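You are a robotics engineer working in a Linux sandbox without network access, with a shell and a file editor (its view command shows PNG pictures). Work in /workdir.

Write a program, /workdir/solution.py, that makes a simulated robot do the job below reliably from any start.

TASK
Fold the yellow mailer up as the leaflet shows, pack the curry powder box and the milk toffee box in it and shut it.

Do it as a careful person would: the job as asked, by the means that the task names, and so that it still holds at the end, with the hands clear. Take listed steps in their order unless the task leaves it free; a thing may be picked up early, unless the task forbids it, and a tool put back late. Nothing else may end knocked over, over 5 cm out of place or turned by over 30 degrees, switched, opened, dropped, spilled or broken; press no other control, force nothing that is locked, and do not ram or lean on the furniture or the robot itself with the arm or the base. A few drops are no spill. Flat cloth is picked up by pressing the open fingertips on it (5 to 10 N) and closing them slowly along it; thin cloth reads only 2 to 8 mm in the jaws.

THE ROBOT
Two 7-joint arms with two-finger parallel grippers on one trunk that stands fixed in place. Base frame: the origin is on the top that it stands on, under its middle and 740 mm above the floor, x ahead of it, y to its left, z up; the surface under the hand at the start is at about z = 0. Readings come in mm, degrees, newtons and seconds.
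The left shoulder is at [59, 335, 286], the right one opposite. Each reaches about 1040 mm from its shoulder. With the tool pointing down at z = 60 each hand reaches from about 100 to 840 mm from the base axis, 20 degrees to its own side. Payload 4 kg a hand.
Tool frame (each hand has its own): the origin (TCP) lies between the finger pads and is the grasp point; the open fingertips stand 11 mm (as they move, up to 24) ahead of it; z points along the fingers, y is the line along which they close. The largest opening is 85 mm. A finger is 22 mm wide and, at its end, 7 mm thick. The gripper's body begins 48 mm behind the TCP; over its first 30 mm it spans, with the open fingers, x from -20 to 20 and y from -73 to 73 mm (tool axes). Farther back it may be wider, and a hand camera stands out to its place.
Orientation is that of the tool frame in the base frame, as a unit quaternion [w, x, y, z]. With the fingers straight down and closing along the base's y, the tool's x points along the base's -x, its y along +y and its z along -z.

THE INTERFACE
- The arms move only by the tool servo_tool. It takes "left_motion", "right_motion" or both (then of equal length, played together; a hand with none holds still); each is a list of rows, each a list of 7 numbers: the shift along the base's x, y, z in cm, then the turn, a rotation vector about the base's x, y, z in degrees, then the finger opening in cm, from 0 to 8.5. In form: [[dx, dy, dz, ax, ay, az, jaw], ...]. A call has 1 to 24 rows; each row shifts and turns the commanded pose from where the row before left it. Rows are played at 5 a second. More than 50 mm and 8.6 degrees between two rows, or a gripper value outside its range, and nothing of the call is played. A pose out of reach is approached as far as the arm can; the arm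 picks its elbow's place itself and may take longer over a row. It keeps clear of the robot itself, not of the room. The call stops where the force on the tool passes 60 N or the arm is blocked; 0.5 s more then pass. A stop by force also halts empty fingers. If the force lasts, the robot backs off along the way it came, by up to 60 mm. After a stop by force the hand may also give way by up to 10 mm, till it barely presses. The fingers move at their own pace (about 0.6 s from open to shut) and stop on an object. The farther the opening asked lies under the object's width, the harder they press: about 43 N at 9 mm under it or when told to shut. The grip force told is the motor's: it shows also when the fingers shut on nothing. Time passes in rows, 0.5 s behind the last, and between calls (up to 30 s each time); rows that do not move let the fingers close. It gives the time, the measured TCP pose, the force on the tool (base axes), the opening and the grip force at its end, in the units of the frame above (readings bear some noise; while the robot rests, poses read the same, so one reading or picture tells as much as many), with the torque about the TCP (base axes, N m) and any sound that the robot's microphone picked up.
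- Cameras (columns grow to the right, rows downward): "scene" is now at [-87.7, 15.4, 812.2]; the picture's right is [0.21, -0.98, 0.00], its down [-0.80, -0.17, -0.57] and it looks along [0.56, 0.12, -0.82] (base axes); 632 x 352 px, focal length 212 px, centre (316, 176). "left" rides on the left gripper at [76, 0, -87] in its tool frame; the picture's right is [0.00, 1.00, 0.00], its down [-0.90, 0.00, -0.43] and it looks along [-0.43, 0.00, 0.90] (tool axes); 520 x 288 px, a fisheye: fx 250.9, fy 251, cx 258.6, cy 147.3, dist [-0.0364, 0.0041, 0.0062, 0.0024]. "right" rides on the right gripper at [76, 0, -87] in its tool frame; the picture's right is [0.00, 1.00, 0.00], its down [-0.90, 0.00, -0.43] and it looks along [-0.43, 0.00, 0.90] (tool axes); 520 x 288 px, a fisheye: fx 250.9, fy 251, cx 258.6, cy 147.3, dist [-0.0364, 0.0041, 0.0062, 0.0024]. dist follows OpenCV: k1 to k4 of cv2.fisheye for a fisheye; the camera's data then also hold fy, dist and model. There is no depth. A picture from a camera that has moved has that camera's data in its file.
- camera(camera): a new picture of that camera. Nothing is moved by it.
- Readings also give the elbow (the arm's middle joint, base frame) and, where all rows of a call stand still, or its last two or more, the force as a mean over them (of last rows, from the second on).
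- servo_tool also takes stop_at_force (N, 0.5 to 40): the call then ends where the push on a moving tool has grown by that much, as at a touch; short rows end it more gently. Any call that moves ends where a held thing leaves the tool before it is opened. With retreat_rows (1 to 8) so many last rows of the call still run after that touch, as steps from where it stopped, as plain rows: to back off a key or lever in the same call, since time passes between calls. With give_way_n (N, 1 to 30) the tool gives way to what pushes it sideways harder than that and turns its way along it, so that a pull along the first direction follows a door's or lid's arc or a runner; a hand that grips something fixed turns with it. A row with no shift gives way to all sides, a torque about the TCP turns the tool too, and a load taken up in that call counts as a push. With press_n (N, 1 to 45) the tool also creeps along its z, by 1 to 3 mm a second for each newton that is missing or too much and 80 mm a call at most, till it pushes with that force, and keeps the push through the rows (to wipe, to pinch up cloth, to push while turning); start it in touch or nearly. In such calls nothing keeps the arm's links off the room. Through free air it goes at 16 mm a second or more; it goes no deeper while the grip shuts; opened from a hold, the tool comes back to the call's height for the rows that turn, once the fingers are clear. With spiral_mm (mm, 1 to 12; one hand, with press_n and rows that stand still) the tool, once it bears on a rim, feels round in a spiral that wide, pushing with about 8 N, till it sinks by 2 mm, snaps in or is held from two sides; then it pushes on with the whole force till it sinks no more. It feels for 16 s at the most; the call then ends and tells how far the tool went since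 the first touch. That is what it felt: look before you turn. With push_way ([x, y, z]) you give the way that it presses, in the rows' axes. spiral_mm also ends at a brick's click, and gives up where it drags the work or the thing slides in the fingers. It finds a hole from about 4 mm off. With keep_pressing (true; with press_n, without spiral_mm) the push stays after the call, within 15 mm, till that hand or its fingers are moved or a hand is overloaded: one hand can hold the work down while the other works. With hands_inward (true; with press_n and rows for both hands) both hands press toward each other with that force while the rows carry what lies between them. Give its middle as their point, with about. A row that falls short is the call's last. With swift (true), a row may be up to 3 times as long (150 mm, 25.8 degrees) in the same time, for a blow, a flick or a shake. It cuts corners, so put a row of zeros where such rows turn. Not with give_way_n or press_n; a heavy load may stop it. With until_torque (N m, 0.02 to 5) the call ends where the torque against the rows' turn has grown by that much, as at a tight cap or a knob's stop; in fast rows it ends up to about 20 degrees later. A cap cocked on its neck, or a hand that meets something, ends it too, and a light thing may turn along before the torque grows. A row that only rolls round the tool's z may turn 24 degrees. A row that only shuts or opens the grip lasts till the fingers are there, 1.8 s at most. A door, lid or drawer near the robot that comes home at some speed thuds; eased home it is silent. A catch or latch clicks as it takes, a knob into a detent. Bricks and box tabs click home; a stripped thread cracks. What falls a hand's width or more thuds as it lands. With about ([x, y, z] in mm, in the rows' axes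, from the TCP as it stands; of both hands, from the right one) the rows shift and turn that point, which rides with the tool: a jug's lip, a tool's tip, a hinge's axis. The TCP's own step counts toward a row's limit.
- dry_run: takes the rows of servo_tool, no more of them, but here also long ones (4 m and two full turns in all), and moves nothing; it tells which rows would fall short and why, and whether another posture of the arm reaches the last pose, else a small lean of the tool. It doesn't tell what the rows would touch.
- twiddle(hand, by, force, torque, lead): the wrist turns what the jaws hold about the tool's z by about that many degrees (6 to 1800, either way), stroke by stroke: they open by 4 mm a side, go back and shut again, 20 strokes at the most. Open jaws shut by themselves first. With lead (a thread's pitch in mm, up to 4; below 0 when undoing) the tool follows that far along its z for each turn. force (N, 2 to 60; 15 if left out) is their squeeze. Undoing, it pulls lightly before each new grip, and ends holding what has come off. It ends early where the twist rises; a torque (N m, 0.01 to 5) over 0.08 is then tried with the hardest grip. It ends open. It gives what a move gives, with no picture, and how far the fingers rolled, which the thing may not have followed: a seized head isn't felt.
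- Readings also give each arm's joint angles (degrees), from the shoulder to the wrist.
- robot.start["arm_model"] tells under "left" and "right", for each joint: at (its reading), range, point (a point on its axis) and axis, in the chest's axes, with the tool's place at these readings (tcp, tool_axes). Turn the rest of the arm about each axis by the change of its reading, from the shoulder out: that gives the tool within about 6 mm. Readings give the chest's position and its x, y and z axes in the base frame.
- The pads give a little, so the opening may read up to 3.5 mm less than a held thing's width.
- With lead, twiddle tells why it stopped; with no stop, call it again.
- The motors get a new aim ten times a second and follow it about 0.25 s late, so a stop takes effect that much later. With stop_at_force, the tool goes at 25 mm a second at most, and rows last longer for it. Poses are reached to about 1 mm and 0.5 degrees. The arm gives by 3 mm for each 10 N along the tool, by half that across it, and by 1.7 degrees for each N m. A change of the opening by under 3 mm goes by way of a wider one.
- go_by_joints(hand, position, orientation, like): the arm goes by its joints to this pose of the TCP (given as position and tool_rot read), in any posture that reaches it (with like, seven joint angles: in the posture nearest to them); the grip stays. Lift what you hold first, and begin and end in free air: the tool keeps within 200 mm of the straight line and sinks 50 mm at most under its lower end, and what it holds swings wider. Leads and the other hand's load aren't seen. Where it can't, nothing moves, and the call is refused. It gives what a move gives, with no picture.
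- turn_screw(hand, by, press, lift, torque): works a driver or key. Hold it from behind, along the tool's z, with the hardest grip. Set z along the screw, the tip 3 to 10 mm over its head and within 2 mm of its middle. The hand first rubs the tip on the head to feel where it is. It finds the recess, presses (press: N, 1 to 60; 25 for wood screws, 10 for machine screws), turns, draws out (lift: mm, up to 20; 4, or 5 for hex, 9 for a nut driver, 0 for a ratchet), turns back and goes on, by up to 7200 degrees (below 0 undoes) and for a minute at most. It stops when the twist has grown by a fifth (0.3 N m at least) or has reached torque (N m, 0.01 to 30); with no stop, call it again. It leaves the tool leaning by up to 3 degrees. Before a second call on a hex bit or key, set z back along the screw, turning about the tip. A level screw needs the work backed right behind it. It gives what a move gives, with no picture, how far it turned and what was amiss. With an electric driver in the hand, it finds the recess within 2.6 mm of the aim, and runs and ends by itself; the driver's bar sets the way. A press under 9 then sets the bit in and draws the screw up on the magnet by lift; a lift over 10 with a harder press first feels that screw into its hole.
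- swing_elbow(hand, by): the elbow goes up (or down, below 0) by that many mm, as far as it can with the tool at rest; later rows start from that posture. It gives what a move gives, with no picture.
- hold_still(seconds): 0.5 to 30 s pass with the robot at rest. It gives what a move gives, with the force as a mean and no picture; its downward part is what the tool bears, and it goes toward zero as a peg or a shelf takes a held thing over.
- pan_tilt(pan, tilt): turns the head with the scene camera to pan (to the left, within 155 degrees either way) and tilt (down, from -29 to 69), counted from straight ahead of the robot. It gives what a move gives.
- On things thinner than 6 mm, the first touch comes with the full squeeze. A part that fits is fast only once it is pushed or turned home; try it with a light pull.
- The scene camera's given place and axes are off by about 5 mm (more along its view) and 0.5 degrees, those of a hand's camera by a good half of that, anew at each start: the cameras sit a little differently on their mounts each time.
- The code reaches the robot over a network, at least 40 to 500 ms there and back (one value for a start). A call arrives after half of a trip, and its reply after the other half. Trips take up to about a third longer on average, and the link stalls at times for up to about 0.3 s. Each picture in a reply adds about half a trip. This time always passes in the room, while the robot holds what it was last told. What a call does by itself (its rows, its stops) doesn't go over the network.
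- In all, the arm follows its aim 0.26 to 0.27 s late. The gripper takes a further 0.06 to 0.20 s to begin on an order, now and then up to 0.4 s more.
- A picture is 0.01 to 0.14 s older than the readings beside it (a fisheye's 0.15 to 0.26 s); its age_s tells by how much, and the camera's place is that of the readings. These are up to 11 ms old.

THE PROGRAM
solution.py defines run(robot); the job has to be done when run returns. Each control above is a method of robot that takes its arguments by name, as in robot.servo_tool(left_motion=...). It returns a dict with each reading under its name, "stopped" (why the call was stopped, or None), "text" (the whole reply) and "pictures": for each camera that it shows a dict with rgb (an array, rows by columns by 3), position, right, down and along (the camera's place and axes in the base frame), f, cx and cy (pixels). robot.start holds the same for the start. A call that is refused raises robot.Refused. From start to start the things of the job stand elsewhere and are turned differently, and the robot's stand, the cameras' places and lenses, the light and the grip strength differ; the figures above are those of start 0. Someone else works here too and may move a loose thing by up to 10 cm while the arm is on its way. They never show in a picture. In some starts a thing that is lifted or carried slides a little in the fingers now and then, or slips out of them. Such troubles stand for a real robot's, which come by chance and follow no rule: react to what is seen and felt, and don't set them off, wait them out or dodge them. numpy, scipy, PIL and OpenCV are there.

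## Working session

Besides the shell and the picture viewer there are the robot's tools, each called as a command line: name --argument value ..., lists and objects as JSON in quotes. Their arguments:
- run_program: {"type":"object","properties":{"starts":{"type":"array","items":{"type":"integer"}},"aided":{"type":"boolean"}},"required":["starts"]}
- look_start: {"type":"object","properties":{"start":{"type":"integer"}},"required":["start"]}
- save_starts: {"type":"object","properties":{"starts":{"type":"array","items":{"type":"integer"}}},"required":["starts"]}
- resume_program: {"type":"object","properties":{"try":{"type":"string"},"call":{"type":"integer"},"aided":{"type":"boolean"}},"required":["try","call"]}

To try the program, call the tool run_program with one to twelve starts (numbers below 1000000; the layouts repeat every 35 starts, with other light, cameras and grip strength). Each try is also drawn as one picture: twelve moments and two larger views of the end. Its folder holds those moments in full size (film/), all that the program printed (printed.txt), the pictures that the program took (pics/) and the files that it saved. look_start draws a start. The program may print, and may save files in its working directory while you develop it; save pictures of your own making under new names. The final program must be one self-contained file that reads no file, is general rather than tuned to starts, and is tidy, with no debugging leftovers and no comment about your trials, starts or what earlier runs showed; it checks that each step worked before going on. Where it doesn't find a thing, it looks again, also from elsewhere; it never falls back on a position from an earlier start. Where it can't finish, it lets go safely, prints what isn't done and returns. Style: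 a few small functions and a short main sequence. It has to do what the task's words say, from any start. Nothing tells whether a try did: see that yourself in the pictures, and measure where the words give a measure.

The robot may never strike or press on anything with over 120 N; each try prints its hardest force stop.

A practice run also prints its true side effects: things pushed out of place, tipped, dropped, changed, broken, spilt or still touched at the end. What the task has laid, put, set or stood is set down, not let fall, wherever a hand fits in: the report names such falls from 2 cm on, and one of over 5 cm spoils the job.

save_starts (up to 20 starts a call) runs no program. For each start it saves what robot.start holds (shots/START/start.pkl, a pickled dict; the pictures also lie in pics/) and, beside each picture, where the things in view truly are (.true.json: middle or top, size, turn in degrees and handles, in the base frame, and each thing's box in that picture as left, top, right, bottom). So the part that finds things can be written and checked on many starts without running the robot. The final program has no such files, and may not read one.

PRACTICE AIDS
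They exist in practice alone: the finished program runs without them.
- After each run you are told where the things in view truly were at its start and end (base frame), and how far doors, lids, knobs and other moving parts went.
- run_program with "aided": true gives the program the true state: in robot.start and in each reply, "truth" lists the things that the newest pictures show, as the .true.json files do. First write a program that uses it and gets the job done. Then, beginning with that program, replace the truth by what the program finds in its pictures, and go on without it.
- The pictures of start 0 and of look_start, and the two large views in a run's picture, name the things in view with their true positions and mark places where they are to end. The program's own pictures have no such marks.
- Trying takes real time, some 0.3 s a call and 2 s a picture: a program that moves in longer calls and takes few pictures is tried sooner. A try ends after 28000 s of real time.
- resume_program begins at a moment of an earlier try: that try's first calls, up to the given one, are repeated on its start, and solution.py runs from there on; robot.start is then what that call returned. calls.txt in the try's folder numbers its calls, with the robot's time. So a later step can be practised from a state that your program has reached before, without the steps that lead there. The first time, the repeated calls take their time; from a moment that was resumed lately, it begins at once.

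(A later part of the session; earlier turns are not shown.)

View /workdir/v/m.png

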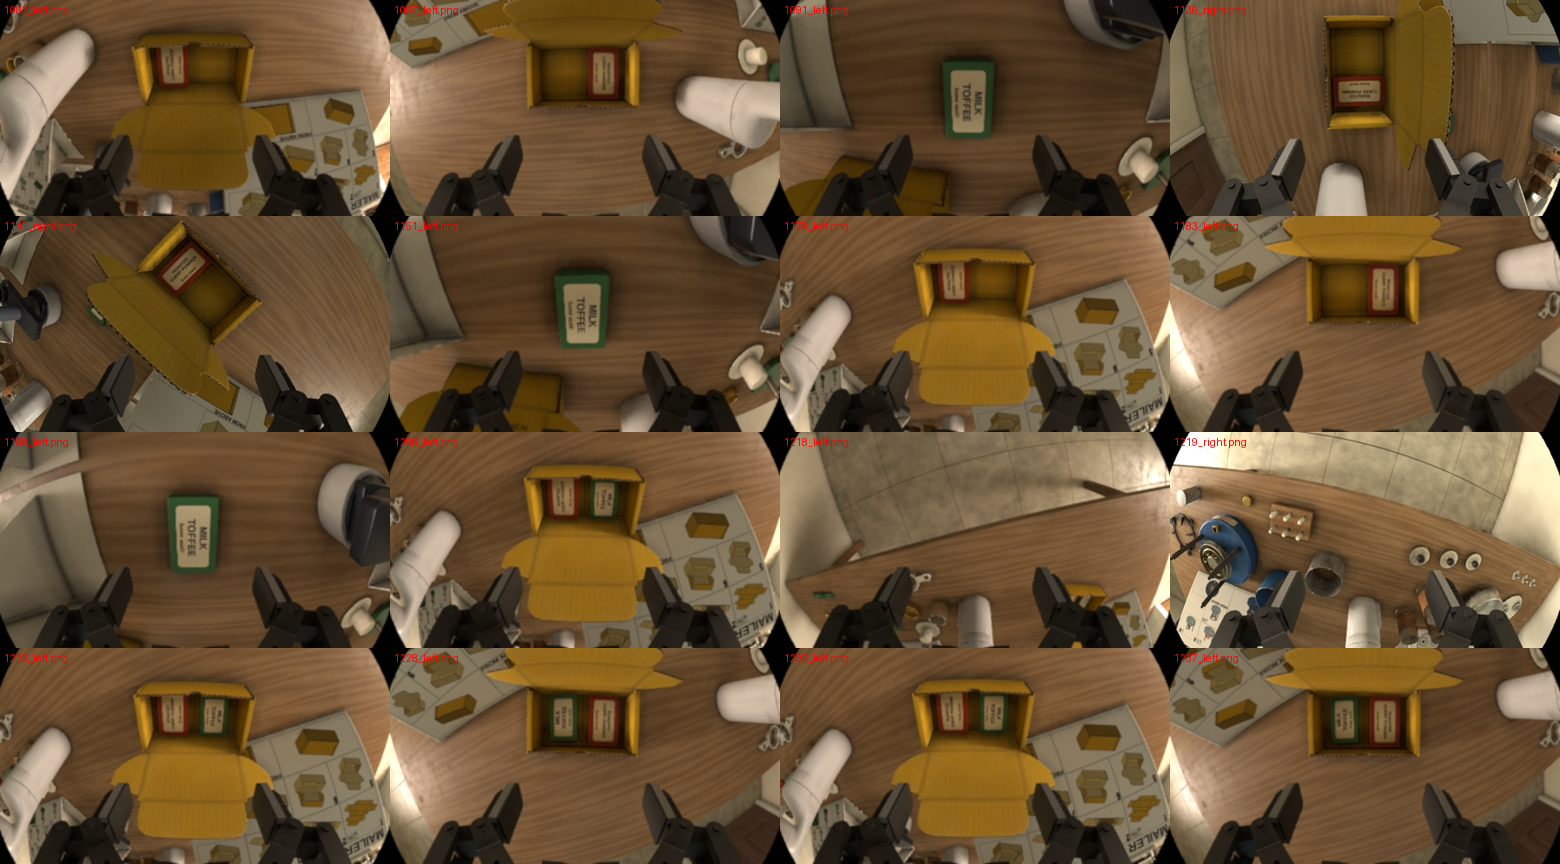

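View /workdir/v/m1.png

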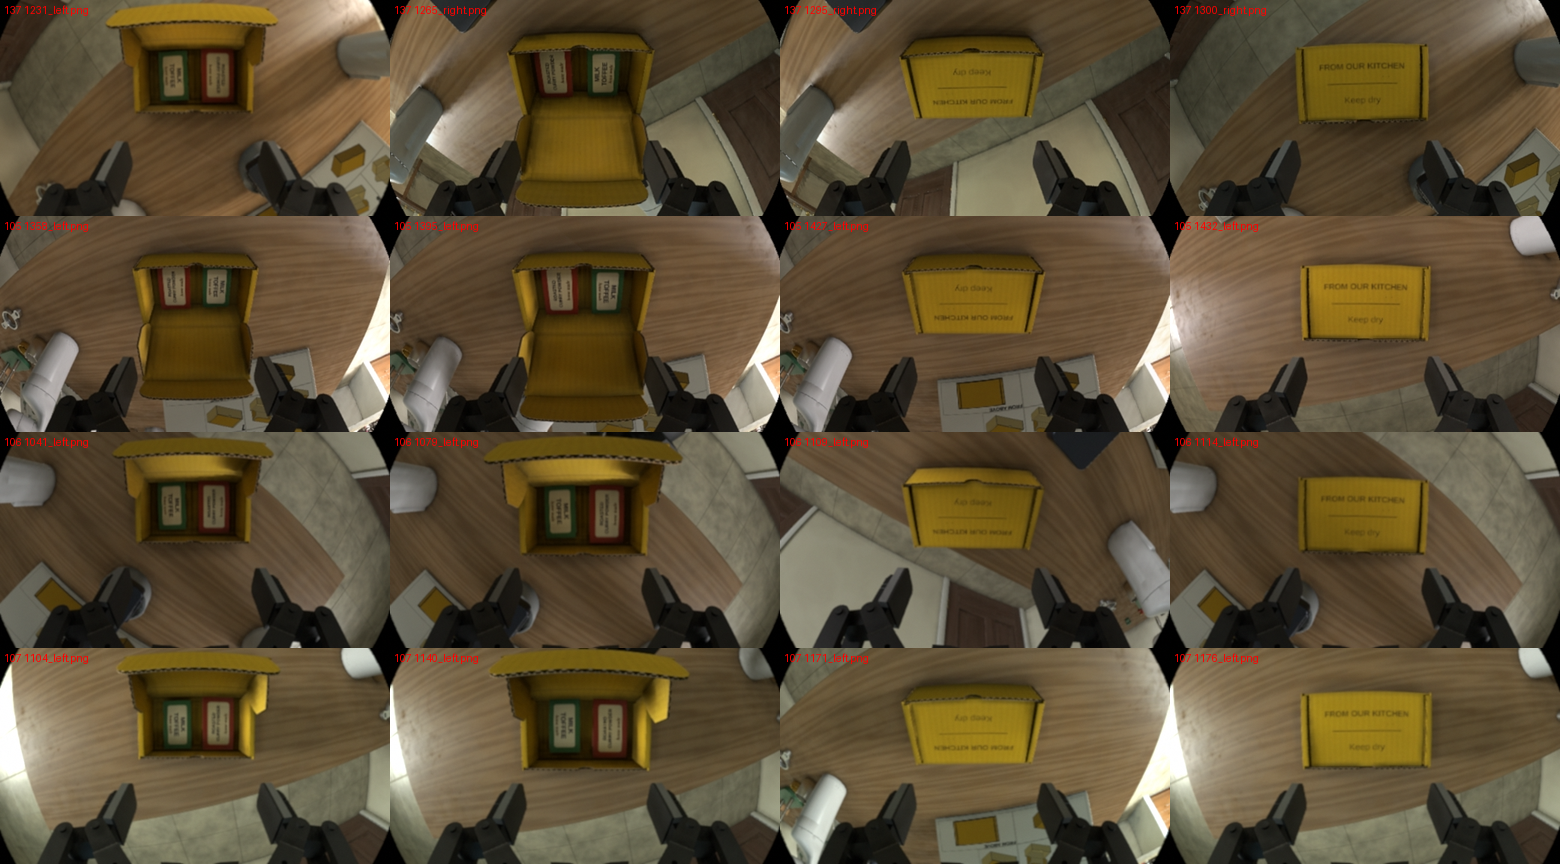

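View /workdir/v/m2.png

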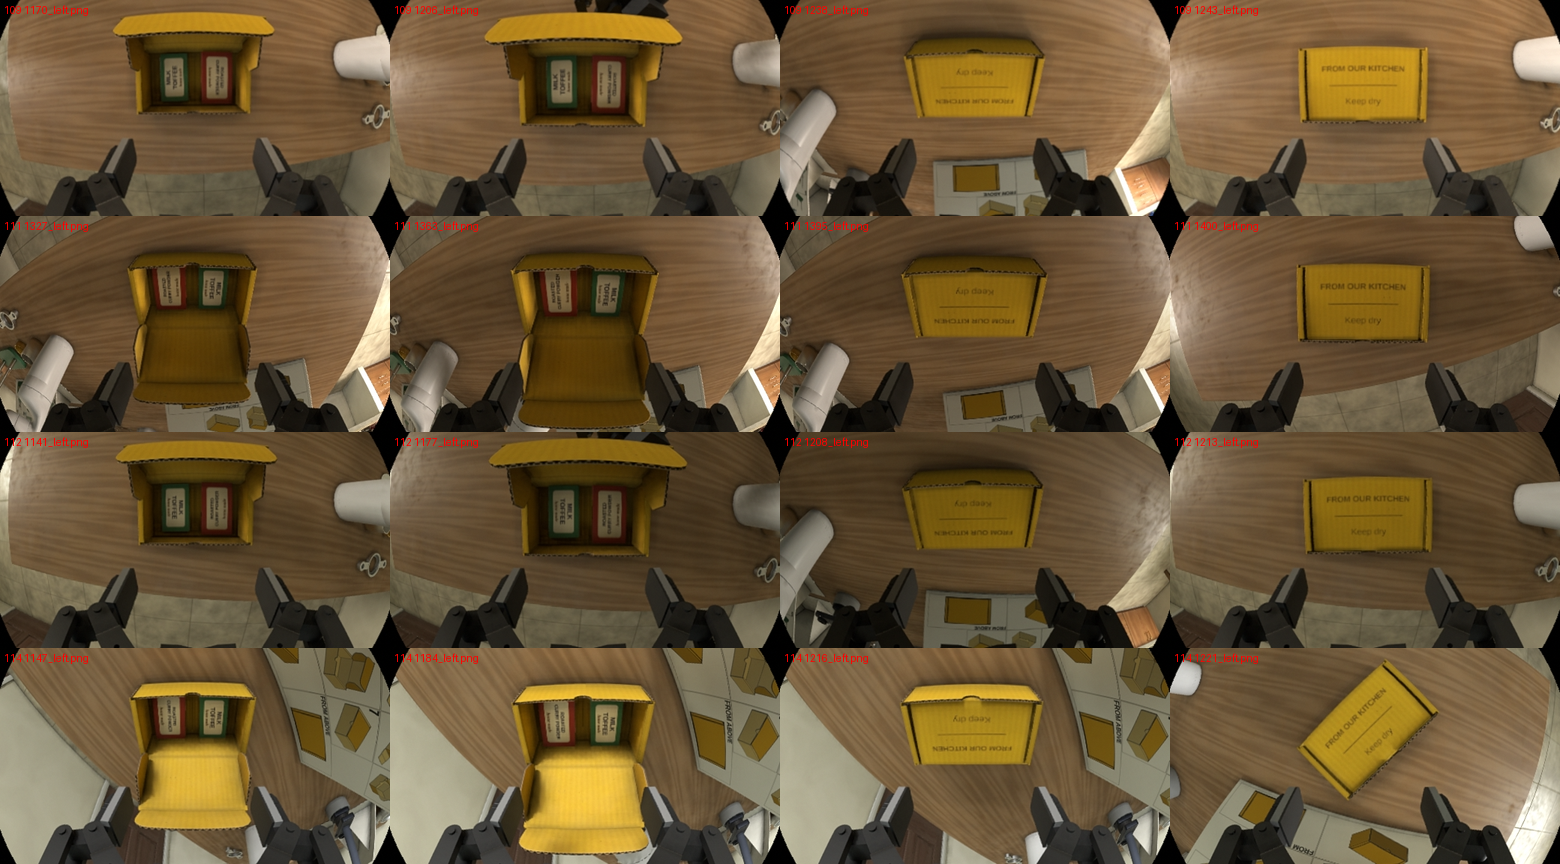

